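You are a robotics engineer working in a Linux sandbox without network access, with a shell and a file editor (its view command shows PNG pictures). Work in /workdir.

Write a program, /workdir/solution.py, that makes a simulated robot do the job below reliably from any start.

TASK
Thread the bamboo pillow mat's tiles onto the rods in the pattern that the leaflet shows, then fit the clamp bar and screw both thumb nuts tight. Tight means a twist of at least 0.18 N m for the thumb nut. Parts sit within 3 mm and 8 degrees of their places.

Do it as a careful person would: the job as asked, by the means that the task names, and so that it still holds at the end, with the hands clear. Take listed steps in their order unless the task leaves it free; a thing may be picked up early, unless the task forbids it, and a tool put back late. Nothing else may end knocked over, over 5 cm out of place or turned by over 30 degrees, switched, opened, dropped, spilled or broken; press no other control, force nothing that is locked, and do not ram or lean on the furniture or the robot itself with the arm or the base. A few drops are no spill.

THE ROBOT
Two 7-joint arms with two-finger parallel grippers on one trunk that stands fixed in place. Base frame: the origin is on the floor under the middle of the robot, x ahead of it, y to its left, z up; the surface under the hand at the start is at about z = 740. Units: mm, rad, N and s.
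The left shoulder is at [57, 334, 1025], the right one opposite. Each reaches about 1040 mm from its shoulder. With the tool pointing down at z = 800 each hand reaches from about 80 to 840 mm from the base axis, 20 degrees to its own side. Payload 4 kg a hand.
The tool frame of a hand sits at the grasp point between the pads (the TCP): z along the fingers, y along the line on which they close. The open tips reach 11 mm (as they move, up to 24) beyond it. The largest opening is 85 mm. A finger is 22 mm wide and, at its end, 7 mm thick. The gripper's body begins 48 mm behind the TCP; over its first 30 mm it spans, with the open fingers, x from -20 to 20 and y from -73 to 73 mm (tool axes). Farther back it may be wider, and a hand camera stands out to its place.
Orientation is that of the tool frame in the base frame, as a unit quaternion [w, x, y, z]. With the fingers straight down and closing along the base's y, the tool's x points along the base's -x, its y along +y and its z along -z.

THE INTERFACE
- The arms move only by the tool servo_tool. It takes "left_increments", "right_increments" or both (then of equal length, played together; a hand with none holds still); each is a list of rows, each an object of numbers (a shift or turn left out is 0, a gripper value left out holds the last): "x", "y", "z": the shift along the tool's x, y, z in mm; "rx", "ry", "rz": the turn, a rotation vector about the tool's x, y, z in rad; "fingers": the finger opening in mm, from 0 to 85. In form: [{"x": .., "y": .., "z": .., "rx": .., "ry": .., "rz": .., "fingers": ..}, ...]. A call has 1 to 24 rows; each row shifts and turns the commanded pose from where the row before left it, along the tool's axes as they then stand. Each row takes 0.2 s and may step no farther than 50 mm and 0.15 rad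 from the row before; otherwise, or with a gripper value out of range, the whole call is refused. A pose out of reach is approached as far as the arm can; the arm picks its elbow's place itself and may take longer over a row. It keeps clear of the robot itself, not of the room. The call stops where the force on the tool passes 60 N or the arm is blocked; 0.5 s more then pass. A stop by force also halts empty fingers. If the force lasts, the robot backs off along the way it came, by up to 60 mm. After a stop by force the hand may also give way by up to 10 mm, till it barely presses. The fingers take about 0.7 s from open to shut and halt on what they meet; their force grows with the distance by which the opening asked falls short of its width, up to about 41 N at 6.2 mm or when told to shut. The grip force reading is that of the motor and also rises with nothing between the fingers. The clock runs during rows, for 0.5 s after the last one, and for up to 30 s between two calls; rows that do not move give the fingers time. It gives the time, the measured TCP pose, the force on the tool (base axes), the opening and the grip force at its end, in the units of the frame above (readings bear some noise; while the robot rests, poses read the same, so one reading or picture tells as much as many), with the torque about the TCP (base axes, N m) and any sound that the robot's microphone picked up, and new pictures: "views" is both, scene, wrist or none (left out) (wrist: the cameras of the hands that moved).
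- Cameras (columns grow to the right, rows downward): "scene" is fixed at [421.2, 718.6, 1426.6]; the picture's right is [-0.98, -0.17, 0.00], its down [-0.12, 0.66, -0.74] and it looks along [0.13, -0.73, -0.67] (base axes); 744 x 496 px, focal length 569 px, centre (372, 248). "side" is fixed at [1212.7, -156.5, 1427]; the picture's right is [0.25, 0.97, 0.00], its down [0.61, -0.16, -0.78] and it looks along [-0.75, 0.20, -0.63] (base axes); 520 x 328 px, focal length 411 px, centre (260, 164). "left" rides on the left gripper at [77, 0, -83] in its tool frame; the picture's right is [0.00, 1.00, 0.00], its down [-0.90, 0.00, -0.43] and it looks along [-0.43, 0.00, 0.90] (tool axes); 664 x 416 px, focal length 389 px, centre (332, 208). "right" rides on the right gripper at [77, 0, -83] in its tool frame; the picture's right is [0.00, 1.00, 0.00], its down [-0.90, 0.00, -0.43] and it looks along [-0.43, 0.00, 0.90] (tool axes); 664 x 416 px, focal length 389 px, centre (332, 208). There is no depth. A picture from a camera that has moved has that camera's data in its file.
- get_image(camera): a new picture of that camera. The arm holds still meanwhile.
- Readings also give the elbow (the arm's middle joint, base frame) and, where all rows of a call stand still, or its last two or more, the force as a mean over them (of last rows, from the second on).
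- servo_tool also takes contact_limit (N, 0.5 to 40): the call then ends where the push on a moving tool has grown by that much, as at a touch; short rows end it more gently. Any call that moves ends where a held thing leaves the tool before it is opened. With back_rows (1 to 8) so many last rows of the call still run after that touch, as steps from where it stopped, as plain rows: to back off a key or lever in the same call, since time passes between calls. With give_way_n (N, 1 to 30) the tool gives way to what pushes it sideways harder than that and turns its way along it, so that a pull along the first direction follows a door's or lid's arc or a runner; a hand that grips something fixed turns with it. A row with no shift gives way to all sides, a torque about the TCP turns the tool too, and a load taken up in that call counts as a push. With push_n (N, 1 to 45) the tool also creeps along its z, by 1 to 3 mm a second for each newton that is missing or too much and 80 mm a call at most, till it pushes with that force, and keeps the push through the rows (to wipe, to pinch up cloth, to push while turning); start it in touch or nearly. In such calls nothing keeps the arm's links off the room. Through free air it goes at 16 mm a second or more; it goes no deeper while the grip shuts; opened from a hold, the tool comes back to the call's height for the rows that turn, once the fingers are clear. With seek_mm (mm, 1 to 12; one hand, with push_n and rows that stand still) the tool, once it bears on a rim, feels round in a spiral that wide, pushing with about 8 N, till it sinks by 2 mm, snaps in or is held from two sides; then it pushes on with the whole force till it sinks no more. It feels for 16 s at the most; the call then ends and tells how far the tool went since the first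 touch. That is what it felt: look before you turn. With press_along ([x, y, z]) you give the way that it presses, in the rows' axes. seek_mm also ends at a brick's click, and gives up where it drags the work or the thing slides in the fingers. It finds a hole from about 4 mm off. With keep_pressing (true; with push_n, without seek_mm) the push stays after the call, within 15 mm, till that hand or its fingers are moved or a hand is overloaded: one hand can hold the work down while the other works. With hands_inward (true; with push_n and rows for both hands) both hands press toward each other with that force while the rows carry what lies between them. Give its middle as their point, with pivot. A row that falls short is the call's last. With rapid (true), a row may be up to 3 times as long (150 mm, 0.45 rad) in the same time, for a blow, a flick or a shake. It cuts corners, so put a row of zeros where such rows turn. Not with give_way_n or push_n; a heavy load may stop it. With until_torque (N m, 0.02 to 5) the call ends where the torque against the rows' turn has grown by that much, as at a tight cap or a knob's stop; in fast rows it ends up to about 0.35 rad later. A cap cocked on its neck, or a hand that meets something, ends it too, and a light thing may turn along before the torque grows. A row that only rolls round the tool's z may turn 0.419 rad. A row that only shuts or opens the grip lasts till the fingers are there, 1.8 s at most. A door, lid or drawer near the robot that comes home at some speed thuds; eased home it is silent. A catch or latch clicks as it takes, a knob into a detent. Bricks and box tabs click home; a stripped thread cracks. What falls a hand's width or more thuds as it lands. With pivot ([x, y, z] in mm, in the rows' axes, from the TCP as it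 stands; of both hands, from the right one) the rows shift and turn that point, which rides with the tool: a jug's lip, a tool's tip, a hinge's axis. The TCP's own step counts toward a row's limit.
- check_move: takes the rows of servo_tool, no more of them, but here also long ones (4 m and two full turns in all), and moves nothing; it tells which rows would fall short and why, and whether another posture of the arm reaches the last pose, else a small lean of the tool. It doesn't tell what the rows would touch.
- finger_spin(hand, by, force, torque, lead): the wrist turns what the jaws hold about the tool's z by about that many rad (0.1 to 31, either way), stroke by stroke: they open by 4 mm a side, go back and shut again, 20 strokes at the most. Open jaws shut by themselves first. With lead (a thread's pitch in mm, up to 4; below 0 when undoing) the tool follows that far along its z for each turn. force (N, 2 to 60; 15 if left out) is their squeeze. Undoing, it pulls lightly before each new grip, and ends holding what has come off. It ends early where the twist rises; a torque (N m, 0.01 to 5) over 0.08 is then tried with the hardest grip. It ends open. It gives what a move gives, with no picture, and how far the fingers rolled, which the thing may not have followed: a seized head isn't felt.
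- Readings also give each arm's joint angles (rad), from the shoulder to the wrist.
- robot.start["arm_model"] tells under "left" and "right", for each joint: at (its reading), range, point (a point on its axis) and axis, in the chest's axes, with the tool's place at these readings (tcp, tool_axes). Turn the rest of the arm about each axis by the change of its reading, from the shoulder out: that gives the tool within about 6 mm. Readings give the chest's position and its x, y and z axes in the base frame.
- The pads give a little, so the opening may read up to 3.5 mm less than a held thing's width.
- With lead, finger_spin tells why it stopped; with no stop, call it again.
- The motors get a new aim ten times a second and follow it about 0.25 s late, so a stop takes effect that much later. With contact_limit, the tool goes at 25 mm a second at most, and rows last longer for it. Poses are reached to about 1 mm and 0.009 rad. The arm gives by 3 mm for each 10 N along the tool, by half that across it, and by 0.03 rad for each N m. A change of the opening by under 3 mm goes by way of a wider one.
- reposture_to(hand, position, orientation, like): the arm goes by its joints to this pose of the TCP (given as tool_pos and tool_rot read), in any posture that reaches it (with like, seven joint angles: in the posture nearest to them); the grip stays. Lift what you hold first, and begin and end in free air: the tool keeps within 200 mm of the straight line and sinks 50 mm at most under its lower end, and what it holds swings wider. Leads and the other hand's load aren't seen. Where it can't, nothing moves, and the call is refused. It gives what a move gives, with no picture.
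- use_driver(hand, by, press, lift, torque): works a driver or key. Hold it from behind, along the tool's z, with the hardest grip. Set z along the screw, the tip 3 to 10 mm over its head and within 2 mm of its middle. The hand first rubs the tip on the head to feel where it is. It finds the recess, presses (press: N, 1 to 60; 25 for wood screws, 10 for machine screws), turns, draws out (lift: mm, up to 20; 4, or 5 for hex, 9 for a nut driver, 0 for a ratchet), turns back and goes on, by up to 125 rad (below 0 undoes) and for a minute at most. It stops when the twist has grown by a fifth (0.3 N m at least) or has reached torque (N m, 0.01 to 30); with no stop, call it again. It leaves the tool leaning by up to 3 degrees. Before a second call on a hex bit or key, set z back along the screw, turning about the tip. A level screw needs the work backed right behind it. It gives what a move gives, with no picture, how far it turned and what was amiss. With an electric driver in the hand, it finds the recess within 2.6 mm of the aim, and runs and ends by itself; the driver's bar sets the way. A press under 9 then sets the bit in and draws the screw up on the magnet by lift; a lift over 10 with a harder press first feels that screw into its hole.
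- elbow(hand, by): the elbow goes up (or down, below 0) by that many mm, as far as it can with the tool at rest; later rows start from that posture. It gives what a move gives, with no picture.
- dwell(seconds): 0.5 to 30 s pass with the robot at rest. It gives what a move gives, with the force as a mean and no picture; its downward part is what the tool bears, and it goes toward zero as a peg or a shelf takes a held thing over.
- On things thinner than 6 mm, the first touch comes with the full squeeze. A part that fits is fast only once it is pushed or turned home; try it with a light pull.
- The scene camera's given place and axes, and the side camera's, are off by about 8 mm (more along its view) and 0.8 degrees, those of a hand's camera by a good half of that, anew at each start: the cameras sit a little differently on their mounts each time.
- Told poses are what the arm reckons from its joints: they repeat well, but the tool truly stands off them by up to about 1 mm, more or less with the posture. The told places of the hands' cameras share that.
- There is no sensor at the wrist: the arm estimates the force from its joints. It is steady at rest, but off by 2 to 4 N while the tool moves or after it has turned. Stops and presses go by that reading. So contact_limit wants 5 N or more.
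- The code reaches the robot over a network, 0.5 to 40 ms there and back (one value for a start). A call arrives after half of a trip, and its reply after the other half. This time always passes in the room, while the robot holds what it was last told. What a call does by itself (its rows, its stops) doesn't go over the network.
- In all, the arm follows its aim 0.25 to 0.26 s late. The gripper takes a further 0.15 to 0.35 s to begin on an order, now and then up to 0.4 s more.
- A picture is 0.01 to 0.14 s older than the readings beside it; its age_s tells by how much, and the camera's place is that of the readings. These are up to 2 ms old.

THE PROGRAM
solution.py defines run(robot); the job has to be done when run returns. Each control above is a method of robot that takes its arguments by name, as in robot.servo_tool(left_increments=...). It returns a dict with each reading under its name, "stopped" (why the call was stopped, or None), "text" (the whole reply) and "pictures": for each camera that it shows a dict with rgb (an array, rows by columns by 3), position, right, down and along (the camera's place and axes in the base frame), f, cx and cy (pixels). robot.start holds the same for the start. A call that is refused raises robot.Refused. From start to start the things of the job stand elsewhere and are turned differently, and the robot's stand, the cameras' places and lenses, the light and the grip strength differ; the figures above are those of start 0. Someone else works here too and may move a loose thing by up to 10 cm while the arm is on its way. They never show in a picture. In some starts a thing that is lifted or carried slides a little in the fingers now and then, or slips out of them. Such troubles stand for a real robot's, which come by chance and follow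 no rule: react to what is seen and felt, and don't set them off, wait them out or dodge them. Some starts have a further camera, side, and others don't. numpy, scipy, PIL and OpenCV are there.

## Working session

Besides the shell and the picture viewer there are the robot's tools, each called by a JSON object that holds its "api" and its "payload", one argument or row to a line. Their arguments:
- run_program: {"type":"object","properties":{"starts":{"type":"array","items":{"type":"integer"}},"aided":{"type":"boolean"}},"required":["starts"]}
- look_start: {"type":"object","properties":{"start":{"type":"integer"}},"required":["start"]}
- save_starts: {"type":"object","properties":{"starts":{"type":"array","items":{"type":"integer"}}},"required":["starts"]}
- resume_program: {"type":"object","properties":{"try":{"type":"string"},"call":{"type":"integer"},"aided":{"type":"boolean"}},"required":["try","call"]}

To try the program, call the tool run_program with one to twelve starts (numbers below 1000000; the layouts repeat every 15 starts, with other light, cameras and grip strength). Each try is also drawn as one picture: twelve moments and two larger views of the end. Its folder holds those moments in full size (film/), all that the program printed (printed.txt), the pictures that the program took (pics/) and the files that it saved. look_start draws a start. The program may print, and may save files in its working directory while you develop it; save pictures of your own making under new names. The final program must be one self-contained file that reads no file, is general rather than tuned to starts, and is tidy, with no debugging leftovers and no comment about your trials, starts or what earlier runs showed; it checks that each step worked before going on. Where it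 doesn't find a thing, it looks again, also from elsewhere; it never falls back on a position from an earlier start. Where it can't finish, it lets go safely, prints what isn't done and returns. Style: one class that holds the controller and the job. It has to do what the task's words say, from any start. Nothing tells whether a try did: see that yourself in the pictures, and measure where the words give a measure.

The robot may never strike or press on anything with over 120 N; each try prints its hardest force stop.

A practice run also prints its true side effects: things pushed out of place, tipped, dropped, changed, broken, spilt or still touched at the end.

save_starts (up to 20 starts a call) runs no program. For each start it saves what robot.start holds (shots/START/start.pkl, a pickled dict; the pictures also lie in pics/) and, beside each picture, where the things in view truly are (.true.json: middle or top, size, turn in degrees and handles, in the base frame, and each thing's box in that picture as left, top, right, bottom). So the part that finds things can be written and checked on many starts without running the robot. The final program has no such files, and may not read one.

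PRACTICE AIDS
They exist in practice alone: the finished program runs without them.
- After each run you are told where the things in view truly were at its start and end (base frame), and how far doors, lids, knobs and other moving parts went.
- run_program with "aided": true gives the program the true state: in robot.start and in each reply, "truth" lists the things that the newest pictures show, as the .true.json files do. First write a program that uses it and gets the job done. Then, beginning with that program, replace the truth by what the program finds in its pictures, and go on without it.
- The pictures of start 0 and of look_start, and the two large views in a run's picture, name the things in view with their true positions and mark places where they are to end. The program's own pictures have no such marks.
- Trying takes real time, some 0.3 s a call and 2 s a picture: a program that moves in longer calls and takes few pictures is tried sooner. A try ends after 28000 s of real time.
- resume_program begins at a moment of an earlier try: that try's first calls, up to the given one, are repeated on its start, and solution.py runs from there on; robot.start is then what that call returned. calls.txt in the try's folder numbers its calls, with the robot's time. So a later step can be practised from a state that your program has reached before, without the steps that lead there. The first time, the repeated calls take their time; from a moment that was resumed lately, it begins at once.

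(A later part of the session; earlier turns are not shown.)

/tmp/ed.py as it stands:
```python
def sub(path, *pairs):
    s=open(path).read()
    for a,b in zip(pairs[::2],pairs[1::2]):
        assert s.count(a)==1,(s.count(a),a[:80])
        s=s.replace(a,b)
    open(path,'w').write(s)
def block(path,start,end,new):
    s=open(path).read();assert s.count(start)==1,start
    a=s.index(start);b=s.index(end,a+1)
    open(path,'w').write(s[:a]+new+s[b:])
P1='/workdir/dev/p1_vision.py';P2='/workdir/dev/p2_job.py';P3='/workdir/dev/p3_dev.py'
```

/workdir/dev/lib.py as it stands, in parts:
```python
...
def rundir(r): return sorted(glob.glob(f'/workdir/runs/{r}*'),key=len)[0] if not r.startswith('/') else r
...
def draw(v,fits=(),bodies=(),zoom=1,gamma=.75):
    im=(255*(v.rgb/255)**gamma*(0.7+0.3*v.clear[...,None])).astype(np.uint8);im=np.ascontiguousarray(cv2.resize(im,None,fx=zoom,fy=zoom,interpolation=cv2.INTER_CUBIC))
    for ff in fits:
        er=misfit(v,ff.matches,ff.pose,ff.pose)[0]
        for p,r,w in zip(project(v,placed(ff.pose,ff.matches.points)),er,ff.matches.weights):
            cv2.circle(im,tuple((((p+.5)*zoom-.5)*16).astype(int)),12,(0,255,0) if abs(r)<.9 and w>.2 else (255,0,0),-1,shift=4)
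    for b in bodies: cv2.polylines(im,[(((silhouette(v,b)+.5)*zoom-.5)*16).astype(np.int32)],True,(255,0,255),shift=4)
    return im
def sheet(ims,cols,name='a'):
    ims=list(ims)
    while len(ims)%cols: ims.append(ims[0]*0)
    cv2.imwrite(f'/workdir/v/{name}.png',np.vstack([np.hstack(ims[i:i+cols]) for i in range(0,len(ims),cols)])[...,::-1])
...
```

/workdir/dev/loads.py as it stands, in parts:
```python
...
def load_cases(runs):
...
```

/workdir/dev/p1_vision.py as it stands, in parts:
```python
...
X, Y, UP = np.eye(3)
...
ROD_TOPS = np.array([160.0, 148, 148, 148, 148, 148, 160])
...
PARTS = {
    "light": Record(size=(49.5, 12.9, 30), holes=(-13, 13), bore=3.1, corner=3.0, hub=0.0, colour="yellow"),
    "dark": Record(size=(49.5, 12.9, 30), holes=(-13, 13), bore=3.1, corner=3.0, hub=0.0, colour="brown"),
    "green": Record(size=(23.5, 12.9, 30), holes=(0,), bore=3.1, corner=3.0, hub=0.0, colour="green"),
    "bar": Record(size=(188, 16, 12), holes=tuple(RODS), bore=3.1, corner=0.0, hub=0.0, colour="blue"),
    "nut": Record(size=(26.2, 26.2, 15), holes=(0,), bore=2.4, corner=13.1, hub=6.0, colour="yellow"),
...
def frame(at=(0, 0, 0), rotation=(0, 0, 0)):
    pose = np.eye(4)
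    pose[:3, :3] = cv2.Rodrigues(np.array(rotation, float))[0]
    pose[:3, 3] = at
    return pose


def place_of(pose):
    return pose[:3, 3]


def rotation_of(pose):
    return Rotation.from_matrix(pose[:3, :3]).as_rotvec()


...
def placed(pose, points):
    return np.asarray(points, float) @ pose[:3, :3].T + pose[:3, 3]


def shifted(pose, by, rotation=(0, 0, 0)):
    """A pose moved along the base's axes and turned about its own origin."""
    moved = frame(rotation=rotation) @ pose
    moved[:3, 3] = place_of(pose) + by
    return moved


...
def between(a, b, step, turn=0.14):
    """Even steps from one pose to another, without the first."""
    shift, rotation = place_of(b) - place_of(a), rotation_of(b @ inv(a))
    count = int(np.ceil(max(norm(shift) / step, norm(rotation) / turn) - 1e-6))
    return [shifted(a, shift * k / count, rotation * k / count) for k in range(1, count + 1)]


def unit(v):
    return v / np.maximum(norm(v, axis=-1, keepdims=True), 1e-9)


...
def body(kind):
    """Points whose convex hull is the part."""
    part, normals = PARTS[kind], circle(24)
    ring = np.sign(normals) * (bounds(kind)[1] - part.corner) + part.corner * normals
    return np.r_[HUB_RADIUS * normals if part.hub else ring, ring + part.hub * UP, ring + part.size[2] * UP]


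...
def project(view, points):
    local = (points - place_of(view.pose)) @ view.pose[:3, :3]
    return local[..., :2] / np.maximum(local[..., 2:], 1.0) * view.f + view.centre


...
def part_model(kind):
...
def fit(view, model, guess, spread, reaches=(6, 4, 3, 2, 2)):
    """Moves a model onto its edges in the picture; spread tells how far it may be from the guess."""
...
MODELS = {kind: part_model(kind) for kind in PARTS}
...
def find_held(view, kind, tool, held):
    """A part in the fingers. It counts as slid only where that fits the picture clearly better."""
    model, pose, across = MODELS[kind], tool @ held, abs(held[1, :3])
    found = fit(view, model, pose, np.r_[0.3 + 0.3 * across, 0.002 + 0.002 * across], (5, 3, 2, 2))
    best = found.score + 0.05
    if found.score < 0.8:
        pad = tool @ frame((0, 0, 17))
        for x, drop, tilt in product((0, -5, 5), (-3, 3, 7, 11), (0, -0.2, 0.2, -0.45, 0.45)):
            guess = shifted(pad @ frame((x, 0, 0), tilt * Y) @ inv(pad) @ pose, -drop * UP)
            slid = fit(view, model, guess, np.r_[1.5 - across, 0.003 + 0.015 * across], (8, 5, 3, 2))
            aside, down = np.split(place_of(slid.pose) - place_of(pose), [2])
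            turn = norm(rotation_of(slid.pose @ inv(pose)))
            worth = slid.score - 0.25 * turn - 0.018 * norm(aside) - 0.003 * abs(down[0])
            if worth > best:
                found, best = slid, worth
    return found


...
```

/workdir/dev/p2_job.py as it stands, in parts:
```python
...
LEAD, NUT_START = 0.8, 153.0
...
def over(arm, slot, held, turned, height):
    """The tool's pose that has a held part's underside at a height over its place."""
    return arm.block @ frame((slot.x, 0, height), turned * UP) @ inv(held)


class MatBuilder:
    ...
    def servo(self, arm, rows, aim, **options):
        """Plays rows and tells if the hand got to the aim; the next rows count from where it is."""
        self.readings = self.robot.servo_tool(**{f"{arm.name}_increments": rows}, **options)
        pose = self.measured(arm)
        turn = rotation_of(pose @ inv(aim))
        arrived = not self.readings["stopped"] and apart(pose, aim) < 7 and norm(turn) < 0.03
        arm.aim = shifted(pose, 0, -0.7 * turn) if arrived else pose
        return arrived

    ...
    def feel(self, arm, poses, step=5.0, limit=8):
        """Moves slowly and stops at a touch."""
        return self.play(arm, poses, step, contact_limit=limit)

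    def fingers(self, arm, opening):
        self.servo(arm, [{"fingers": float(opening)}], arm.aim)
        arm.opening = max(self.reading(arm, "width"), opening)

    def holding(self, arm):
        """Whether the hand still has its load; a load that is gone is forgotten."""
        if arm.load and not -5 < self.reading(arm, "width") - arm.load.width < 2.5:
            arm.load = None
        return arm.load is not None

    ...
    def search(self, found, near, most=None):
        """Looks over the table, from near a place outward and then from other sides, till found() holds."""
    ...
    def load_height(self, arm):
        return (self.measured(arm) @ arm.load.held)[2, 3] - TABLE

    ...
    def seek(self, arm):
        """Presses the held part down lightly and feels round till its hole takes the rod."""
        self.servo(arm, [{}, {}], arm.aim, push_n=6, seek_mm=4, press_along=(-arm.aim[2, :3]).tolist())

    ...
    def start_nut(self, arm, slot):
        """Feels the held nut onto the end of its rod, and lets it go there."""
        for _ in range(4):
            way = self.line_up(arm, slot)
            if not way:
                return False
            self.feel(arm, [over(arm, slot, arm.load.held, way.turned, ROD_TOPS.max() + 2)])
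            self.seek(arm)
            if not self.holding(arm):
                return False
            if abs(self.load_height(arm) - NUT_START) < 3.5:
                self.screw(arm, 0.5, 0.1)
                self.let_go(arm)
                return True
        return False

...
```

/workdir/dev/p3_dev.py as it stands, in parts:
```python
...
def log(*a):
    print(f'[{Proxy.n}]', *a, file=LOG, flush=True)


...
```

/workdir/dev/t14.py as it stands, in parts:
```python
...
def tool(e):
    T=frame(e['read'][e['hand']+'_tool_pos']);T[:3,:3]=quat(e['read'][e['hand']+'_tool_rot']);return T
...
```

```bash
cd /workdir && cp dev/p1_vision.py bak/p1_0745.py && cp dev/p2_job.py bak/p2_0745.py && grep -n "install nut" -A22 runs/015_start1/log.txt | cut -c1-260 | tail -32; echo; cat runs/015_start1/printed.txt | cut -c1-400; grep -n "install nut" -A14 runs/015_start5/log.txt | cut -c1-220 | head -20
```

```text
95:[262] == install nut:the thumb nut by the red mark t 638.4 real 1898
96-[262]   plan -> {part={kind=nut pose=<592.4 -202.3 739.9 y6.1> score=1.71 misses=0} tool=<592.4 -202.3 768.3 y21.1> tilt=0 skew=0 width=26.20 opening=36.20 arm=R cost=0.01 spot=None} 
97-[265]   pick -> False 
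98-[268]   search f [ 591.7 -202.2  817.5] 10 -> True 
99-[268]   plan -> {part={kind=nut pose=<391.7 -36.7 739.8 y8.4> score=1.85 misses=0} tool=<391.7 -36.7 768.2 y53.4> tilt=0 skew=0 width=26.20 opening=36.20 arm=R cost=0.02 spot=None} 
100-[274]     . 12 [] <535.9 40.9 949.2 y32.3> e [-1.1 -0.6 -0.2] F [0.1, -1.4, -1.1] Tz -0.03 w 25.2 g 31.9 q7 -0.161 t 673.9 real 14
101-[275]   load True score 0.67 0.76 moved [0.5 1.  0.5] [-3.  0. -0.] y -0.5 w 25.2
102-[275]   block True 0.97 106 moved [ 0.8 -0.8  0. ] <539.4 -37.3 740.0 y-87.5>
103-[276]     . 5 ['contact_limit'] <537.6 41.4 930.6 y32.3> e [0.4 0.6 0.7] F [0.9, 0.6, 0.4] Tz 0.0 w 25.2 g 32.3 q7 -0.161 t 676.2 real 9
104-[279]    off right False <440.2 -50.6 936.6 y-91.0> [ -6.    6.9 -11.3] [ 12.1  -1.1 -17. ] [0.867, 0.489, 0.367, 1.607, -0.208, 1.073, -2.03]
105-[279]     . 18 [] <440.2 -50.6 936.6 y-91.0> e [ -6.    6.9 -11.3] F [-3.4, 10.8, -7.6] Tz 0.14 w 25.2 g 32.0 q7 -2.03 t 697.7 real 153
106-[280]     . 3 [] <445.3 -58.5 946.5 y-90.1> e [-0.9 -1.  -1.4] F [-2.7, 8.7, -8.8] Tz 0.15 w 25.2 g 31.0 q7 -2.005 t 698.8 real 18
107-[281]    STOPPED row 1 (right hand): the force on the tool changed by as much as was asked
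108-[281]     . 6 ['contact_limit'] <442.0 -50.5 937.3 y-89.7> e [ -4.2   7.  119.4] F [-1.7, 3.1, -11.5] Tz -0.03 w 25.2 g 31.8 q7 -2.004 t 700.1 real 31
109-[281]    touch <442.0 -50.5 937.3 y-89.7> goal <446.2 -57.5 817.9 y-90.0> F [-1.7, 3.1, -11.5] w 25.2
110-[281]   go R <446.2 -57.5 817.9 y-90.0> None -> False 
111-[281]   set_down R {part={kind=nut pose=<446.7 -56.5 740.0 y0.0> score=1.50 misses=0} pose=<446.7 -56.5 740.0 y0.0> tool=<446.2 -57.5 767.9 y-90.0> width=26.20 opening=36.20 skew=0} -> None 
112-[282]    off right True <448.4 -59.8 951.8 y-90.2> [ 2.2 -2.3  3.9] [-7.7 -1.1 -2.9] [0.855, 0.482, 0.375, 1.567, -0.183, 1.129, -2.012]
113-[282]     . 3 [] <448.4 -59.8 951.8 y-90.2> e [ 2.2 -2.3  3.9] F [-1.1, 0.6, -15.0] Tz -0.08 w 25.2 g 32.0 q7 -2.012 t 701.3 real 31
114-[283]    STOPPED row 1 (right hand): the force on the tool changed by as much as was asked
115-[283]     . 6 ['contact_limit'] <446.7 -56.3 954.8 y-89.8> e [  0.5   1.2 136.9] F [-1.7, -0.3, 1.7] Tz -0.03 w 0.0 g 25.8 q7 -2.014 t 702.5 real 37
116-[283]    touch <446.7 -56.3 954.8 y-89.8> goal <446.2 -57.5 817.9 y-90.0> F [-1.7, -0.3, 1.7] w 0.0
117-[283]   go R <446.2 -57.5 817.9 y-90.0> None -> False 

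Stopped: the controller broke the call off; the robot may have moved.
Not done: the thumb nut by the red mark, the other thumb nut.
98:[270] == install nut:the thumb nut by the red mark t 662.9 real 1970
99-[270]   plan -> {part={kind=nut pose=<673.4 172.0 739.7 y-8.2> score=1.94 misses=0} tool=<673.4 172.0 768.1 y-23.2> tilt=0 skew=0 width=26.20 opening=36.20 arm=L cost=0.01 spot=None} 
100-[276]     . 13 [] <551.5 50.7 949.0 y-27.2> e [-0.7  0.3 -0.4] F [0.0, 0.8, -0.2] Tz -0.06 w 25.2 g 22.4 q7 0.117 t 679.8 real 12
101-[277]   load True score 0.64 0.73 moved [ 0.3  0.3 -1. ] [ 6. -0.  0.] y -0.3 w 25.2
102-[277]   block True 0.9 51 moved [ 0.7 -0.3  0. ] <555.4 -28.3 740.0 y-87.5>
103-[278]     . 5 ['contact_limit'] <552.5 49.2 931.6 y-27.2> e [ 0.5 -0.2  0.2] F [-1.5, -2.1, 2.2] Tz 0.05 w 25.2 g 22.0 q7 0.119 t 682.1 real 7
104-[279]    STOPPED row 2 (left hand): it sank and bears again, or is held from two sides
105-[279]    extra servo_tool {'the left tool went since the first touch': [-0.4, 0.2, -0.2]}
106-[279]     . 2 ['push_n', 'seek_mm', 'press_along'] <552.1 50.0 922.3 y-27.3> e [-0.4  0.8 -9.3] F [0.9, -1.1, 1.3] Tz 0.07 w 24.7 g 22.0 q7 0.12 t 688.8 real 219
107-[279]    nut height 152.9
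108-[280]     . 6 [] <552.2 50.2 922.2 y-56.0> e [ 0.1 -0.  -0. ] F [1.6, -1.9, 2.0] Tz 0.02 w 24.7 g 21.6 q7 0.565 t 690.6 real 34
109-[281]     . 1 [] <551.7 50.5 922.7 y-56.1> e [-0.5  0.3  0.5] F [-0.9, -1.0, 2.0] Tz -0.02 w 36.4 g 0.2 q7 0.565 t 691.7 real 14
110-[281]   start_nut -> True
111-[281]   longest_stroke nut:the thumb nut by the red mark -> {arm=L grip={part={kind=nut pose=<0.0 0.0 0.0 y0.0>} tool=<0.0 0.0 28.4 y-0.0> tilt=0 skew=0 width=26.20 opening=36.20} turned=-1.31 angle=5.24 worth=5.54} 
112-[285]   block True 0.89 101 moved [-1.2  0.6  0. ] <556.0 -27.0 740.0 y-87.6>
--
175:[368] == install nut:the other thumb nut t 886.1 real 3716
176-[368]   plan -> {part={kind=nut pose=<648.7 -306.5 739.7 y1.9> score=1.95 misses=0} tool=<648.7 -306.5 768.1 y16.9> tilt=0 skew=0 width=26.20 opening=36.20 arm=R cost=0.25 spot=None} 
177-[376]     . 14 [] <557.1 -103.7 949.3 y32.4> e [-1.3  0.4 -0.1] F [-2.4, -1.8, 0.1] Tz -0.19 w 24.7 g 21.6 q7 0.253 t 910.7 real 6
178-[377]   load True score 0.66 0.70 moved [-0.  -0.1 -0.3] [-1. -0.  0.] y 0.0 w 24.7
```

```bash
cd /workdir && cat dev/loads.py; ls runs; grep -h "  load " runs/01[2-5]*/log.txt | awk '{print}' | wc -l; for r in runs/01[0-5]*; do grep -H "  load " $r/log.txt | python3 -c "
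import sys,re
for l in sys.stdin:
    m=re.search(r'moved \[(.*?)\] \[(.*?)\]',l)
    if m:
        a=[float(x) for x in m.group(1).split()];b=[float(x) for x in m.group(2).split()]
        if max(map(abs,a))>1.9 or max(map(abs,b))>25: print(l.strip().replace('runs/','').replace('/log.txt','').replace('load ','')[:120])
"; done
```

```text
exec(open('/workdir/dev/lib.py').read())
def load_cases(runs):
    out=[]
    for R in runs:
        S=shots(R)
        for p,e in zip(S,S[1:]):
            if p['tag']=='pick' and e['tag'] in('line_up','set_down'):
                j,a=job_of(e)
                if a.load is None: continue
                v=j.view_of(shot_of(R,e,a)).whole
                v=Record(**{**vars(v),'rgb':v.rgb.astype(np.uint8),'masks':{PARTS[a.load.kind].colour:v.masks[PARTS[a.load.kind].colour]}})
                out.append(Record(R=R,n=e['n'],tag=e['tag'],kind=a.load.kind,held=a.load.held,tool=e['tool'],view=v,width=a.load.width))
    return out
if __name__=='__main__':
    C=load_cases(['013_start6','013_start11','013_start104','013_start107','013_start102','013_start114'])
    pickle.dump(C,open('/workdir/dev/loads.pkl','wb'));print(len(C))
002_start4
003_start4
004_start4
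005_start4
006_start4
007_start4
007_start6
008_start4
009_start4
010_start4
011_start0
011_start11
011_start13
011_start6
012_start0
013_start102
013_start104
013_start107
013_start11
013_start114
013_start6
014_start102
014_start103
014_start107
014_start11
014_start114
014_start6
015_start0
015_start1
015_start150
015_start152
015_start157
015_start160
015_start163
015_start164
015_start3
015_start5
015_start8
015_start9
509
011_start0:[38]   True score 0.68 0.68 moved [0.5 0.6 1. ] [ 1. 26.  0.] y -0.8 w 26.9
013_start107:[58]   True score 0.64 0.66 moved [-4.9  0.2 -8.6] [  0. 449.   5.] y 0.5 w 12.9
013_start107:[67]   True score 0.65 0.69 moved [-0.1 -0.3 -2.7] [-1.  0. -2.] y 0.6 w 12.9
013_start107:[72]   True score 0.71 0.71 moved [ 0.3 -0.3  3.1] [-2.  1. -0.] y 0.9 w 12.9
013_start107:[99]   True score 0.56 0.68 moved [ 5.4  0.2 -7.9] [   1. -461.    1.] y 0.2 w 13.3
013_start107:[177]   True score 0.60 0.63 moved [-3.9 -0.2 -5.7] [ -1. 449.  -0.] y 0.2 w 13.3
013_start107:[186]   True score 0.58 0.65 moved [0.1 0.1 0.5] [  -4. -146.   -0.] y 0.3 w 12.9
013_start107:[188]   True score 0.62 0.64 moved [-0.3 -0.  -1.4] [ -1. 141.   1.] y 0.4 w 12.9
013_start107:[190]   True score 0.67 0.68 moved [-17.9   0.1   9.2] [  0. 811.   3.] y 0.1 w 12.9
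013_start11:[102]   True score 0.59 0.63 moved [ 3.8 -0.8 -6.6] [  -1. -489.    0.] y -0.9 w 12.9
013_start11:[146]   True score 0.50 0.53 moved [ 0.1  0.9 -4.5] [ -0. -14.  -1.] y 0.2 w 12.9
013_start11:[216]   True score 0.62 0.62 moved [-2.4  0.5 -3.3] [  1. -10.  -0.] y -0.5 w 13.2
013_start11:[273]   True score 0.58 0.61 moved [-5.3  0.9 -7.1] [  3. 486.  -1.] y -1.0 w 12.9
013_start11:[305]   True score 0.57 0.64 moved [-3.3  0.3 -4.2] [  7. 125.  -6.] y -1.2 w 12.9
013_start11:[307]   True score 0.61 0.64 moved [2.7 0.1 4.6] [   2. -124.    2.] y -1.2 w 12.9
013_start11:[309]   True score 0.53 0.54 moved [ 0.2  0.1 -5.1] [  2. -10.  -5.] y -1.5 w 12.9
013_start11:[311]   True score 0.57 0.59 moved [-0.1 -0.3  4.2] [ 1. 11.  1.] y -1.1 w 12.9
013_start11:[333]   True score 0.56 0.66 moved [ -7.7   0.6 -11.3] [  2. 480.  -1.] y -0.7 w 13.2
013_start11:[360]   True score 0.64 0.64 moved [0.2 0.2 4.4] [ 3. -7.  1.] y -1.5 w 12.9
013_start11:[365]   True score 0.56 0.66 moved [-4.4  0.   2.6] [  8. 134.   2.] y -1.5 w 12.9
013_start11:[367]   True score 0.59 0.61 moved [ 4.2 -0.2 -1.1] [   1. -127.    2.] y -1.3 w 12.9
013_start11:[369]   True score 0.55 0.57 moved [ 0.1 -0.1 -2.1] [ 3. -3. -5.] y -1.3 w 12.9
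013_start11:[374]   True score 0.60 0.70 moved [-3.6  0.3  0.2] [  5. 126.  -3.] y -1.6 w 12.9
013_start11:[376]   True score 0.56 0.64 moved [ 3.6  0.1 -0.4] [  -1. -121.    5.] y -1.7 w 12.9
013_start11:[395]   True score 0.53 0.66 moved [ -7.7   0.7 -11.2] [  3. 477.  -1.] y -0.7 w 12.9
013_start11:[407]   True score 0.63 0.64 moved [0.  0.1 2.2] [3. 8. 1.] y -0.9 w 12.9
013_start11:[427]   True score 0.56 0.63 moved [-3.7  0.3 -0.5] [  8. 123.  -3.] y -1.3 w 12.9
013_start11:[429]   True score 0.57 0.61 moved [ 3.7  0.4 -0.9] [   3. -117.   -1.] y -1.8 w 12.9
013_start11:[436]   True score 0.68 0.68 moved [-0.1  0.1  2.9] [ 1.  2. -1.] y -1.7 w 12.9
013_start11:[453]   True score 0.51 0.63 moved [ -7.3   0.6 -10.4] [  1. 491.  -1.] y -0.6 w 12.9
013_start11:[485]   True score 0.61 0.61 moved [ 0.3 -0.2  2. ] [ 1. 13.  1.] y -1.0 w 12.9
013_start11:[545]   True score 0.71 0.71 moved [ 1.5 -0.1  2. ] [  3. -15.   1.] y 0.2 w 12.9
013_start6:[103]   True score 0.88 0.88 moved [0.3 0.1 2.6] [-2.  2.  1.] y 0.1 w 12.9
013_start6:[235]   True score 0.86 0.86 moved [-0.1  0.4  2. ] [-1.  9.  1.] y 0.4 w 12.9
014_start102:[78]   True score 0.62 0.82 moved [ 0.   0.4 -3.9] [-1.  3.  0.] y -0.4 w 12.7
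014_start102:[168]   True score 0.69 0.90 moved [ 0.2 -0.1 -4. ] [-7.  2. -0.] y -0.2 w 23.7
014_start102:[179]   True score 0.78 0.88 moved [-1.9 -0.5 -2.1] [ -1. -11.  -0.] y 0.5 w 13.2
014_start102:[207]   True score 0.70 0.78 moved [-0.3  0.4 -0.9] [-2. 35. -2.] y -0.4 w 12.7
014_start102:[287]   True score 0.49 0.78 moved [-1.6 -0.2 -5.6] [ 1. 28. -0.] y 0.3 w 12.7
014_start103:[208]   True score 0.44 0.80 moved [ 0.2 -0.3 -3.9] [1. 6. 2.] y 0.3 w 12.8
014_start103:[234]   True score 0.56 0.76 moved [-0.1 -0.9 -2.8] [1. 4. 3.] y -1.0 w 12.8
014_start107:[174]   True score 0.50 0.81 moved [ 1.1 -0.3 -2.3] [-1. 22.  2.] y 0.3 w 12.9
014_start107:[213]   True score 0.42 0.73 moved [ 4.6 -0.4 -6.5] [-2. 27.  1.] y -0.4 w 13.3
014_start11:[39]   True score 0.60 0.73 moved [ 2.5 -0.4 -5.4] [-0. 21. -0.] y -0.4 w 13.2
015_start0:[52]   True score 0.58 0.81 moved [ 0.3  0.4 -4.1] [ 0. 21. -2.] y 0.4 w 12.9
015_start0:[96]   True score 0.64 0.81 moved [ 3.2  0.2 -3.6] [  1. -19.  -0.] y 0.1 w 12.9
015_start0:[201]   True score 0.65 0.85 moved [-0.9 -0.7 -2.4] [-1. -6. -0.] y -0.7 w 12.9
015_start1:[117]   True score 0.77 0.89 moved [ 2.4 -0.2 -2.3] [ -0. -18.   1.] y -0.2 w 12.8
015_start1:[174]   True score 0.67 0.84 moved [-2.8  0.2 -2.6] [-1. 24.  0.] y -0.2 w 12.8
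015_start150:[75]   True score 0.70 0.83 moved [ 0.2 -0.4 -2.9] [ 0. 10.  0.] y -0.4 w 12.9
015_start150:[268]   True score 0.38 0.76 moved [-1.7 -0.6  2.1] [-1. -2. -0.] y -0.6 w 12.9
015_start152:[314]   True score 0.12 0.92 moved [ 0.3 -2.2  0.6] [1. 0. 2.] y -0.3 w 49.5
015_start160:[163]   True score 0.64 0.82 moved [ 3.1  0.8 -2.8] [  0. -30.  -0.] y 0.8 w 12.9
015_start160:[460]   True score 0.65 0.81 moved [ 3.8  1.1 -4. ] [  0. -27.  -0.] y 1.1 w 13.3
015_start163:[242]   True score 0.27 0.95 moved [ 0.3  2.7 -0.2] [-8. -1. -3.] y -0.3 w 49.6
015_start164:[62]   True score 0.71 0.86 moved [-1.4 -0.1 -2.1] [-0. -8. -2.] y 0.1 w 13.1
015_start164:[351]   True score 0.76 0.88 moved [ 2.3 -0.2 -2.8] [  1. -65.   4.] y -0.2 w 12.8
015_start3:[50]   True score 0.67 0.81 moved [ 2.5  1.1 -1.7] [-1. -0. -1.] y 1.1 w 12.9
015_start5:[67]   True score 0.71 0.83 moved [ 1.4 -0.2 -2.6] [ -1. -20.   2.] y -0.2 w 12.7
015_start5:[95]   True score 0.68 0.88 moved [ 2.3 -0.2 -2.9] [  1. -24.  -0.] y -0.3 w 13.3
015_start8:[39]   True score 0.73 0.83 moved [-0.9 -1.  -2.1] [  1. -10.  -0.] y 1.0 w 12.7
015_start8:[115]   True score 0.67 0.80 moved [-2.3  0.2 -2.7] [ 1. 16.  1.] y -0.2 w 13.2
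015_start8:[208]   True score 0.69 0.88 moved [-4.6  0.2 -3.7] [ 0. 26.  1.] y -0.2 w 12.7
015_start9:[54]   True score 0.41 0.90 moved [ 0.5 -0.4 -4.5] [ 1.  9. -1.] y 0.5 w 12.7
015_start9:[244]   True score 0.43 0.77 moved [-6.5  0.4 -0.2] [-0. -2.  1.] y 0.4 w 12.7
```

```bash
cd /workdir && cat > /tmp/l1.py <<'E'
exec(open('/workdir/dev/loads.py').read().split("if __name__")[0])
C=load_cases(['015_start0','015_start1','015_start3','015_start5','015_start8','015_start9','014_start102','014_start103','014_start107','014_start11','015_start160','015_start164'])
pickle.dump(C,open('/workdir/dev/loads.pkl','wb'));print(len(C))
ims=[]
for c in C:
    if (c.R,c.n) in (('015_start8',208),('015_start5',95),('015_start0',96)):
        v=Record(**{**vars(c.view),'rgb':c.view.rgb.astype(np.float32)})
        pose=c.tool@c.held;across=abs(c.held[1,:3])
        a=fit(v,MODELS[c.kind],pose,np.r_[0.3+0.3*across,0.002+0.002*across],(5,3,2,2))
        b=find_held(v,c.kind,c.tool,c.held)
        print(c.R,c.n,c.kind,a.score,b.score,place_of(inv(pose)@a.pose),place_of(inv(pose)@b.pose))
        p=project(v,placed(pose,body(c.kind)));m=((p.min(0)+p.max(0))/2*3).astype(int)
        for f in(a,b):
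            im=draw(v,[f],zoom=3,gamma=.6);im=np.pad(im,((300,300),(300,300),(0,0)))
            ims.append(im[m[1]+300-270:m[1]+300+270,m[0]+300-110:m[0]+300+110])
sheet(ims,6)
E
python3 /tmp/l1.py
```

```text
244
015_start0 96 green 0.6410256410256411 0.8076923076923077 [ 0.   0.2 -0.4] [ 3.2  0.2 -3.6]
015_start5 95 green 0.6794871794871795 0.8846153846153846 [-0.4 -0.3 -0.5] [ 2.3 -0.2 -2.9]
015_start8 208 green 0.6923076923076923 0.8846153846153846 [-0.4 -0.1  0.1] [-4.6  0.2 -3.7]
```

View /workdir/v/a.png

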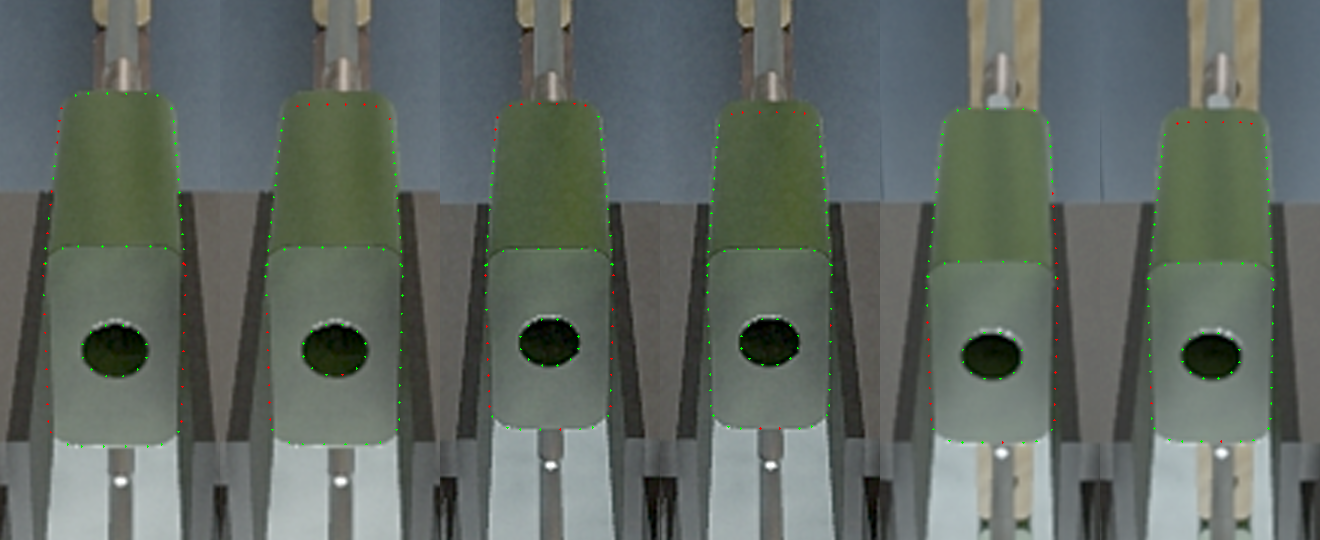

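```bash
cd /workdir && cat > /tmp/l2.py <<'E'
exec(open('/workdir/dev/lib.py').read())
C=pickle.load(open('/workdir/dev/loads.pkl','rb'))
for c in C: c.view=Record(**{**vars(c.view),'rgb':c.view.rgb.astype(np.float32)})
def stiff(c,model):
    pose=c.tool@c.held;across=abs(c.held[1,:3])
    return fit(c.view,model,pose,np.r_[0.3+0.3*across,0.002+0.002*across],(5,3,2,2))
for kind in('green','light','dark'):
    cs=[c for c in C if c.kind==kind and c.tag=='line_up']
    L,W,H=PARTS[kind].size
    for l,w,h,cr in [(L,12.9,30,3),(L,12.6,30,3),(L,12.3,30,3),(L,12.0,30,3),(L,12.3,30,2),(L+.4,12.3,30,3),(L-.4,12.3,30,3),(L,12.3,29.6,3)]:
        PARTS[kind].size=(l,w,h);PARTS[kind].corner=cr
        m=part_model(kind);s=np.array([stiff(c,m).score for c in cs])
        print(kind,len(cs),(round(l,1),w,h,cr),'mean %.3f'%s.mean(),np.percentile(s,[5,20,50,80]).round(2).tolist())
    PARTS[kind].size=(L,W,H);PARTS[kind].corner=3
E
python3 /tmp/l2.py
```

```text
green 54 (23.5, 12.9, 30, 3) mean 0.665 [0.22, 0.63, 0.71, 0.79]
green 54 (23.5, 12.6, 30, 3) mean 0.715 [0.18, 0.62, 0.77, 0.88]
green 54 (23.5, 12.3, 30, 3) mean 0.720 [0.18, 0.65, 0.73, 0.88]
green 54 (23.5, 12.0, 30, 3) mean 0.646 [0.15, 0.56, 0.64, 0.78]
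green 54 (23.5, 12.3, 30, 2) mean 0.733 [0.21, 0.64, 0.76, 0.91]
green 54 (23.9, 12.3, 30, 3) mean 0.703 [0.19, 0.6, 0.72, 0.88]
green 54 (23.1, 12.3, 30, 3) mean 0.688 [0.14, 0.61, 0.72, 0.85]
green 54 (23.5, 12.3, 29.6, 3) mean 0.699 [0.17, 0.63, 0.71, 0.87]
light 87 (49.5, 12.9, 30, 3) mean 0.717 [0.33, 0.71, 0.77, 0.79]
light 87 (49.5, 12.6, 30, 3) mean 0.713 [0.33, 0.68, 0.75, 0.81]
light 87 (49.5, 12.3, 30, 3) mean 0.670 [0.3, 0.61, 0.69, 0.78]
light 87 (49.5, 12.0, 30, 3) mean 0.616 [0.31, 0.56, 0.64, 0.71]
light 87 (49.5, 12.3, 30, 2) mean 0.697 [0.33, 0.66, 0.72, 0.79]
light 87 (49.9, 12.3, 30, 3) mean 0.657 [0.33, 0.59, 0.68, 0.76]
light 87 (49.1, 12.3, 30, 3) mean 0.664 [0.3, 0.6, 0.68, 0.77]
light 87 (49.5, 12.3, 29.6, 3) mean 0.666 [0.27, 0.62, 0.68, 0.77]
dark 65 (49.5, 12.9, 30, 3) mean 0.659 [0.14, 0.63, 0.72, 0.77]
dark 65 (49.5, 12.6, 30, 3) mean 0.701 [0.15, 0.65, 0.76, 0.83]
dark 65 (49.5, 12.3, 30, 3) mean 0.675 [0.21, 0.6, 0.72, 0.81]
dark 65 (49.5, 12.0, 30, 3) mean 0.627 [0.26, 0.58, 0.65, 0.74]
dark 65 (49.5, 12.3, 30, 2) mean 0.680 [0.19, 0.63, 0.73, 0.81]
dark 65 (49.9, 12.3, 30, 3) mean 0.672 [0.19, 0.61, 0.72, 0.81]
dark 65 (49.1, 12.3, 30, 3) mean 0.657 [0.2, 0.6, 0.69, 0.78]
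dark 65 (49.5, 12.3, 29.6, 3) mean 0.657 [0.21, 0.6, 0.69, 0.79]
```

```bash
cd /workdir && cat > /tmp/l3.py <<'E'
exec(open('/workdir/dev/lib.py').read())
import re
C=pickle.load(open('/workdir/dev/loads.pkl','rb'))
for c in C: c.view=Record(**{**vars(c.view),'rgb':c.view.rgb.astype(np.float32)})
def new_held(view, kind, tool, held):
    pose, across, edges = tool @ held, abs(held[1, :3]), MODELS[kind].edges
    crosswise = abs(unit(np.cross(edges[:, 3:6], edges[:, 6:9])) @ across) > 0.3
    model = Record(edges=edges[crosswise | (np.arange(len(edges)) % 5 == 0)], colour=PARTS[kind].colour)
    found = fit(view, model, pose, np.r_[0.3 + 0.3 * across, 0.002 + 0.002 * across], (5, 3, 2, 2))
    s0=found.score
    best = found.score + 0.05
    if found.score < 0.8:
        pad = tool @ frame((0, 0, 17))
        for x, drop, tilt in product((0, -5, 5), (-3, 3, 7, 11), (0, -0.2, 0.2, -0.45, 0.45)):
            guess = shifted(pad @ frame((x, 0, 0), tilt * Y) @ inv(pad) @ pose, -drop * UP)
            slid = fit(view, model, guess, np.r_[1.5 - across, 0.003 + 0.015 * across], (8, 5, 3, 2))
            aside, down = np.split(place_of(slid.pose) - place_of(pose), [2])
            turn = norm(rotation_of(slid.pose @ inv(pose)))
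            worth = slid.score - 0.25 * turn - 0.018 * norm(aside) - 0.003 * abs(down[0])
            if worth > best:
                found, best = slid, worth
    return found,s0
for c in C:
    if c.tag!='line_up': continue
    pose=c.tool@c.held
    f,s0=new_held(c.view,c.kind,c.tool,c.held)
    L=open(rundir(c.R)+'/log.txt').read().split('\n')
    i=[k for k,l in enumerate(L) if l.startswith(f'[{c.n}]   load')]
    if not i: continue
    m=re.search(r'moved \[(.*?)\] \[(.*?)\]',L[i[0]]);old=np.array(m.group(1).split(),float)
    nxt=''
    for l in L[i[0]+1:i[0]+12]:
        if '== install' in l: break
        if 'since the first touch' in l: nxt+=' seek'+l.split(':')[-1][:-1]
    d=inv(pose)@f.pose;new=place_of(d)
    if f.score>.4 and (abs(old).max()>1.9 or abs(new).max()>1.9 or abs(rotation_of(d)).max()>.025 or nxt): print(c.R[2:],c.n,c.kind,'old',old,'new',new,int(1000*rotation_of(d)[1]),'%.2f %.2f'%(s0,f.score),nxt)
E
python3 /tmp/l3.py
```

```text
5_start0 52 light old [ 0.3  0.4 -4.1] new [ 0.2  0.4 -4. ] 22 0.56 0.93 
5_start0 68 dark old [0.1 0.2 0. ] new [-0.1  0.2  0.2] 3 0.87 0.87  seek [-0.5, -0.8, -79.7]
5_start0 96 green old [ 3.2  0.2 -3.6] new [-0.1  0.2 -0.2] 3 0.76 0.76  seek [0.2, -4.0, -80.3]
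5_start0 187 light old [ 1.4 -0.6  0.4] new [ 1.9 -0.6 -0.1] 10 0.73 0.87 
5_start0 201 green old [-0.9 -0.7 -2.4] new [-0.9 -0.7 -2.5] -6 0.56 0.85 
5_start0 239 dark old [ 0.2 -0.1 -0.5] new [ 0.2 -0.1 -0.4] -2 0.84 0.84  seek [0.7, -3.0, -54.3]
5_start0 267 nut old [ 1.   0.6 -1.2] new [ 1.  -0.1 -0.3] 0 0.83 0.83  seek [-0.9, 0.5, -6.2]
5_start0 368 nut old [-0.3 -0.3 -0.5] new [-0.3 -0.3 -0.5] 0 0.85 0.85  seek [0.0, -0.1, -0.5]
5_start1 117 dark old [ 2.4 -0.2 -2.3] new [-0.1 -0.2 -0.1] 3 0.89 0.89  seek [0.8, -3.3, -80.3]
5_start1 130 light old [-0.1 -0.4  0.2] new [-0.1 -0.4  0.3] 0 0.95 0.95  seek [1.2, -2.3, -80.0]
5_start1 174 dark old [-2.8  0.2 -2.6] new [ 0.1  0.3 -0.1] -2 0.69 0.69  seek [-0.1, -3.1, -72.4]
5_start1 243 dark old [0.2 0.4 1.1] new [-0.2  0.4  0.4] -1 0.76 0.76  seek [-0.1, -1.4, -53.9]
5_start3 50 green old [ 2.5  1.1 -1.7] new [ 2.7  1.  -2.1] 1 0.68 0.93 
5_start3 192 light old [-1.2 -1.5  0.5] new [-2.  -1.5 -0.3] -5 0.75 0.87 
5_start3 246 dark old [0.2 1.1 0.1] new [0.2 1.  0.1] 0 0.88 0.88  seek [-1.0, 0.0, -53.7]
5_start3 259 bar old [ 1.6  0.8 -0.5] new [ 1.9  0.7 -1.2] 4 0.62 0.82 
5_start5 67 dark old [ 1.4 -0.2 -2.6] new [-0.7 -0.1 -0.6] 0 0.84 0.84  seek [0.8, -2.8, -79.8]
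5_start5 95 green old [ 2.3 -0.2 -2.9] new [-0.5 -0.3 -0.4] 0 0.80 0.80  seek [0.0, -4.5, -80.3]
5_start5 136 light old [-0.3 -0.2 -0.2] new [-0.3 -0.2 -0.3] -4 0.93 0.93  seek [-2.5, 0.6, -80.1]
5_start5 150 green old [-0.8 -0.3  0.7] new [-0.8 -0.3  0.7] -6 0.88 0.88  seek [-0.2, 1.6, -80.2]
5_start5 277 nut old [ 0.3  0.3 -1. ] new [ 0.5 -0.2 -0.3] 0 0.85 0.85  seek [-0.4, 0.2, -0.2]
5_start5 377 nut old [-0.  -0.1 -0.3] new [ 0.  -0.1 -0.3] 0 0.80 0.80  seek [0.3, 0.1, -0.2]
5_start8 39 green old [-0.9 -1.  -2.1] new [ 0.3 -0.9 -0. ] 0 0.78 0.78  seek [-0.1, 2.1, -79.7]
5_start8 115 dark old [-2.3  0.2 -2.7] new [ 0.2 -0.  -0.4] -3 0.84 0.84  seek [-0.7, -3.2, -80.2]
5_start8 154 light old [ 0.2 -0.1 -0.2] new [ 0.2 -0.1 -0.3] -3 0.84 0.84  seek [0.8, 1.8, -80.0]
5_start8 208 green old [-4.6  0.2 -3.7] new [-0.3 -0.1  0.2] -4 0.88 0.88  seek [-0.8, -4.9, -54.2]
5_start8 291 nut old [-0.1 -0.1 -1.1] new [-0.  -0.5 -0.5] 0 0.83 0.83  seek [-0.3, 0.1, 0.0]
5_start8 390 nut old [-0.2  0.3 -0.1] new [-0.2  0.3 -0.1] 0 0.80 0.80  seek [0.3, 1.6, -6.7]
5_start9 54 light old [ 0.5 -0.4 -4.5] new [ 0.6 -0.5 -4.3] 8 0.35 0.87 
5_start9 69 dark old [ 0.5 -0.5  0. ] new [ 0.4 -0.6 -0.1] 0 0.82 0.82  seek [-0.2, 1.6, -34.2]
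5_start9 97 green old [ 0.7 -0.7  0.4] new [ 1.2 -0.7  1.2] -8 0.70 0.88  seek [-0.7, 3.6, -80.1]
5_start9 139 light old [ 0.5  0.4 -0.5] new [ 0.5  0.4 -0.5] 0 0.87 0.87  seek [0.2, -0.9, -80.1]
5_start9 165 light old [ 0.3 -0.6 -0.3] new [ 0.2 -0.6 -0.4] -3 0.89 0.89  seek [-1.0, 0.6, -80.2]
5_start9 282 nut old [ 0.2  0.1 -0. ] new [ 0.2  0.  -0. ] 0 0.81 0.81  seek [-0.5, 0.2, -0.1]
5_start9 383 nut old [ 0.  -0.2 -0.1] new [-0.  -0.2 -0.1] 0 0.77 0.77  seek [-0.9, 1.9, -6.9]
4_start102 78 light old [ 0.   0.4 -3.9] new [-0.   0.4 -3.9] 3 0.45 0.89 
4_start102 179 green old [-1.9 -0.5 -2.1] new [-1.  -0.6  0.2] -2 0.88 0.88 
4_start102 287 dark old [-1.6 -0.2 -5.6] new [-0.1 -0.3 -3.7] 4 0.49 0.87  seek [1.2, -0.5, -54.0]
4_start103 208 light old [ 0.2 -0.3 -3.9] new [-0.  -0.3 -4.1] 7 0.31 0.95 
4_start103 234 dark old [-0.1 -0.9 -2.8] new [-0.3 -0.9 -2.6] 12 0.55 0.79 
4_start103 260 nut old [-1.2 -0.  -1.2] new [ 0.3  0.  -0.5] 0 0.76 0.76  seek [-0.7, 1.9, -6.7]
4_start107 174 light old [ 1.1 -0.3 -2.3] new [ 1.3 -0.2 -2. ] 22 0.36 0.87 
4_start107 213 green old [ 4.6 -0.4 -6.5] new [ 2.4 -0.4 -1.9] 0 0.44 0.61 
4_start107 274 light old [ 0.1  0.1 -0.1] new [ 0.   0.1 -0.2] -2 0.82 0.82  seek [-0.5, -0.1, -40.1]
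4_start107 329 nut old [-1.9  0.2 -1.6] new [ 0.1  0.3 -0.3] 0 0.89 0.89  seek [0.1, 0.1, -0.8]
4_start11 39 green old [ 2.5 -0.4 -5.4] new [-0.2 -0.4 -0.4] -2 0.63 0.63 
4_start11 74 green old [ 0.1 -0.4  0.1] new [ 0.1 -0.4  0.1] 1 0.78 0.78  seek [-0.5, -0.4, -79.7]
4_start11 164 light old [ 0.3 -0.2 -0.1] new [ 0.2 -0.2 -0.1] 1 0.87 0.87  seek [-2.9, -0.6, -80.1]
4_start11 302 bar old [ 0.3  0.6 -0.5] new [ 0.4  0.6 -0.5] 0 0.70 0.70  seek [-0.7, -0.1, -23.9]
4_start11 316 nut old [-0.7  0.3  0.4] new [-0.1  0.4  0. ] 0 0.82 0.82  seek [-0.1, 0.2, -0.1]
4_start11 420 nut old [-1.8 -1.1 -1.9] new [-0.6 -0.5 -1.5] -2 0.61 0.73  seek [-1.6, -0.3, -6.8]
5_start160 163 green old [ 3.1  0.8 -2.8] new [0.  0.6 0.1] 1 0.80 0.80  seek [0.1, -3.4, -80.1]
5_start160 421 light old [-0.5  0.8  0. ] new [-2.   0.8  0.9] 0 0.76 0.91  seek [-0.4, -2.1, -72.3]
5_start160 460 green old [ 3.8  1.1 -4. ] new [ 1.2  0.9 -2. ] 8 0.78 0.90  seek [-1.0, -2.1, -54.0]
5_start164 62 green old [-1.4 -0.1 -2.1] new [-0.2 -0.3 -0.1] 0 0.85 0.85 
5_start164 338 green old [-0.7 -0.2 -1.3] new [ 0.2 -0.3 -0.3] 0 0.82 0.82  seek [0.0, -2.8, -79.7]
5_start164 351 light old [ 2.3 -0.2 -2.8] new [-0.3 -0.1 -0.3] 3 0.82 0.82  seek [0.7, -0.4, -27.2]
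```

```bash
cd /workdir && cat > /tmp/e1.py <<'E'
exec(open('/tmp/ed.py').read())
sub(P1,'''    """A part in the fingers. It counts as slid only where that fits the picture clearly better."""
    model, pose, across = MODELS[kind], tool @ held, abs(held[1, :3])
''','''    """A part in the fingers. It counts as slid only where that fits the picture clearly better.

    The edges along the pads count for less, as the parts' thickness varies.
    """
    pose, across, edges = tool @ held, abs(held[1, :3]), MODELS[kind].edges
    crosswise = abs(unit(np.cross(edges[:, 3:6], edges[:, 6:9])) @ across) > 0.3
    model = Record(edges=edges[crosswise | (np.arange(len(edges)) % 5 == 0)], colour=PARTS[kind].colour)
''')
sub(P2,'''        self.readings = self.robot.servo_tool(**{f"{arm.name}_increments": rows}, **options)
        pose''','''        try:
            self.readings = self.robot.servo_tool(**{f"{arm.name}_increments": rows}, **options)
        except self.robot.Refused as refusal:
            self.readings = {**self.robot.dwell(seconds=0.5), "stopped": str(refusal)}
        pose''')
sub(P2,'''            self.feel(arm, [over(arm, slot, arm.load.held, way.turned, ROD_TOPS.max() + 2)])
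            self.seek(arm)
            if not self.holding(arm):
                return False
            if abs(self.load_height(arm) - NUT_START) < 3.5:
''','''            above, started = (over(arm, slot, arm.load.held, way.turned, height)
                              for height in (ROD_TOPS.max() + 3, NUT_START - 5))
            self.feel(arm, between(arm.aim, above, 5) + between(above, started, 1.5), limit=6)
            if self.holding(arm) and self.load_height(arm) > NUT_START + 3.5:
                self.seek(arm)
            if not self.holding(arm):
                return False
            if abs(self.load_height(arm) - NUT_START) < 3.5 or not self.feel(arm, [above], 2):
''')
E
python3 /tmp/e1.py; for r in 013_start102 013_start107 014_start102 014_start103 014_start107 013_start104 013_start114 014_start114 015_start0 015_start1 015_start3 015_start5 015_start8 015_start9; do echo "## $r $(grep -c 'STOPPED.*\(left the\|no longer\|lost\|leaves\|slipp\)' runs/$r/log.txt)"; grep -A1 'STOPPED.*\(left the\|no longer\|lost\|leaves\|slipp\)' runs/$r/log.txt | cut -c1-170; done; cat runs/01[345]*/log.txt | grep STOPPED | sed 's/.*hand)//' | sort | uniq -c
```

```text
## 013_start102 0
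## 013_start107 0
## 014_start102 2
[92]    STOPPED row 18 (left hand): the held thing left the tool
[92]    extra servo_tool {'heard': 'thud'}
--
[315]    STOPPED row 10 (left hand): the held thing left the tool
[315]   go L <681.4 36.9 949.1 y-91.1> None -> False 
## 014_start103 1
[450]    STOPPED row 14 (left hand): the held thing left the tool
[450]    extra servo_tool {'heard': 'thud'}
## 014_start107 1
[115]    STOPPED row 15 (left hand): the held thing left the tool
[115]    extra servo_tool {'heard': 'thud'}
## 013_start104 0
## 013_start114 0
## 014_start114 0
## 015_start0 0
## 015_start1 0
## 015_start3 0
## 015_start5 0
## 015_start8 0
## 015_start9 0
     27 : it sank and bears again, or is held from two sides
    214 : the force on the tool changed by as much as was asked
      7 : the held thing left the tool
```

```bash
cd /workdir && for r in 015_start1 015_start5 015_start8 015_start152 015_start0 015_start9 015_start3; do echo "## $r"; grep -B1 -A3 "pick -> False" runs/$r/log.txt | grep "plan\|pick" | sed 's/ tilt=/ t=/; s/ width.*arm=/ /; s/ cost.*//; s/ tool=<[^>]*>//' | cut -c1-170 | head -9; done
```

```text
## 015_start1
[262]   plan -> {part={kind=nut pose=<592.4 -202.3 739.9 y6.1> score=1.71 misses=0} t=0 skew=0 R
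[265]   pick -> False 
[268]   plan -> {part={kind=nut pose=<391.7 -36.7 739.8 y8.4> score=1.85 misses=0} t=0 skew=0 R
## 015_start5
[249]   plan -> {part={kind=bar pose=<391.1 49.9 740.6 y-21.5> score=1.92 misses=0} t=0 skew=0 L
[253]   pick -> False 
[257]   plan -> {part={kind=bar pose=<367.6 119.6 740.6 y161.4> score=1.95 misses=0} t=0 skew=0 L
## 015_start8
[253]   plan -> {part={kind=bar pose=<622.0 -315.4 740.6 y97.7> score=1.85 misses=0} t=0 skew=0 R
[260]   pick -> False 
[260]   plan -> {part={kind=bar pose=<622.2 -315.2 741.0 y97.7> score=1.88 misses=1} t=0 skew=0 R
[264]   pick -> False 
[269]   plan -> {part={kind=bar pose=<684.2 -313.9 740.7 y99.6> score=1.88 misses=0} t=0 skew=0 R
[378]   plan -> {part={kind=nut pose=<484.8 25.0 739.7 y6.7> score=1.87 misses=0} t=0 skew=0 L
[382]   pick -> False 
[382]   plan -> {part={kind=nut pose=<484.1 25.2 740.0 y-2.8> score=1.95 misses=1} t=0 skew=0 L
## 015_start152
[517]   plan -> {part={kind=bar pose=<482.2 -169.4 740.0 y180.0> score=1.50 misses=0} t=0 skew=0 R
[522]   pick -> False 
[528]   plan -> {part={kind=bar pose=<487.3 -163.4 740.5 y179.2> score=1.69 misses=0} t=0 skew=0 R
[573]   plan -> {part={kind=nut pose=<689.9 -484.4 739.7 y-0.5> score=1.87 misses=0} t=0 skew=0 R
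[576]   pick -> False 
[576]   plan -> {part={kind=nut pose=<460.1 199.8 740.0 y2.4> score=1.80 misses=0} t=0 skew=0 L
## 015_start0
## 015_start9
## 015_start3
```

```bash
cd /workdir && ls runs/015_start164 runs/015_start164/film; python3 dev/brief.py 015_start164 | tail -12 | cut -c1-420; grep -n "DROP" runs/015_start164/log.txt | tail -3; grep -A8 "DROP" runs/015_start164/log.txt | tail -10 | cut -c1-200
```

```text
runs/015_start164:
calls.txt
film
film.png
log.txt
pics
printed.txt
shots.pkl
solution.py
state104.pkl
state113.pkl
state127.pkl
state174.pkl
state210.pkl
state243.pkl
state290.pkl
state33.pkl
state344.pkl
state360.pkl
state386.pkl
state401.pkl
state67.pkl

runs/015_start164/film:
00_0s.png
01_35s.png
02_88s.png
03_132s.png
04_193s.png
05_276s.png
06_346s.png
07_482s.png
08_667s.png
09_827s.png
10_970s.png
11_1109s.png
## 015_start164  14 rrrrrrllll [-1.1 -0.1 -3.5][0.8 3.7 7.3] [ 5.1 -0.5 -5.3][-1.1  2.6 -3.2] | [33]g R DROP:5/14 line_up:None seated:False R LOAD(T 0.71 0.86 [-1.4, -0.1, -2.1] -8.0) | [67]l R DROP:8/15 line_up:None seated:False R | [104]d R DROP:20/22 line_up:None | [113]l R T851 | [127]g R DROP:8/24 line_up:None seated:False R T939 off | [174]d R DROP:11/13 line_up:None seated:False R | [210]d R0.50 DROP:6/19 line
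62:[215]   DROP x -> 6/19
72:[248]   DROP x -> 9/20
82:[296]   DROP x -> 20/24
--
[296]   DROP x -> 20/24
[297]    extra servo_tool {'heard': 'thud'}
[299]   line_up R green:tile 4 of row 3 -> None 
[310]   seated R green:tile 4 of row 3 -> False 
[331]   search f [ 647.  -293.7 1055.5] 10 -> False 
[331]   plan -> {part={kind=green pose=<684.8 -88.6 739.6 y78.2> score=1.84 misses=0} tool=<685.7 -84.0 779.2 y78.2> tilt=-0.20 skew=0 width=12.90 opening=22.90 arm=R cost=0.95 spot=None} 
[338]   load True score 0.68 0.76 moved [-0.7 -0.2 -1.3] [ 1. -9. -1.] y 0.2 w 13.1
[338]   block True 0.93 122 moved [-0.6 -0.1  0. ] <648.3 -238.7 740.0 y-88.3>
[339]    STOPPED row 11 (right hand): the force on the tool changed by as much as was asked
```

```bash
cd /workdir && sed -n 79,82p runs/015_start164/log.txt | cut -c1-220; python3 -c "
import cv2,numpy as np
a=[cv2.imread('runs/015_start164/film/'+f) for f in('09_827s.png','11_1109s.png')]
print(a[0].shape);cv2.imwrite('v/a.png',a[1])"
```

```text
[285]   block True 0.98 185 moved [-0.1  0.2  0. ] <648.4 -239.3 740.0 y-88.2>
[290] == install green:tile 4 of row 3 t 603.5 real 1628
[290]   plan -> {part={kind=green pose=<653.6 61.9 739.7 y146.3> score=1.83 misses=0} tool=<649.6 64.6 779.2 y-33.7> tilt=0.20 skew=0 width=12.90 opening=22.90 arm=R cost=0.73 spot=None} 
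[296]   DROP x -> 20/24
(400, 640, 3)
```

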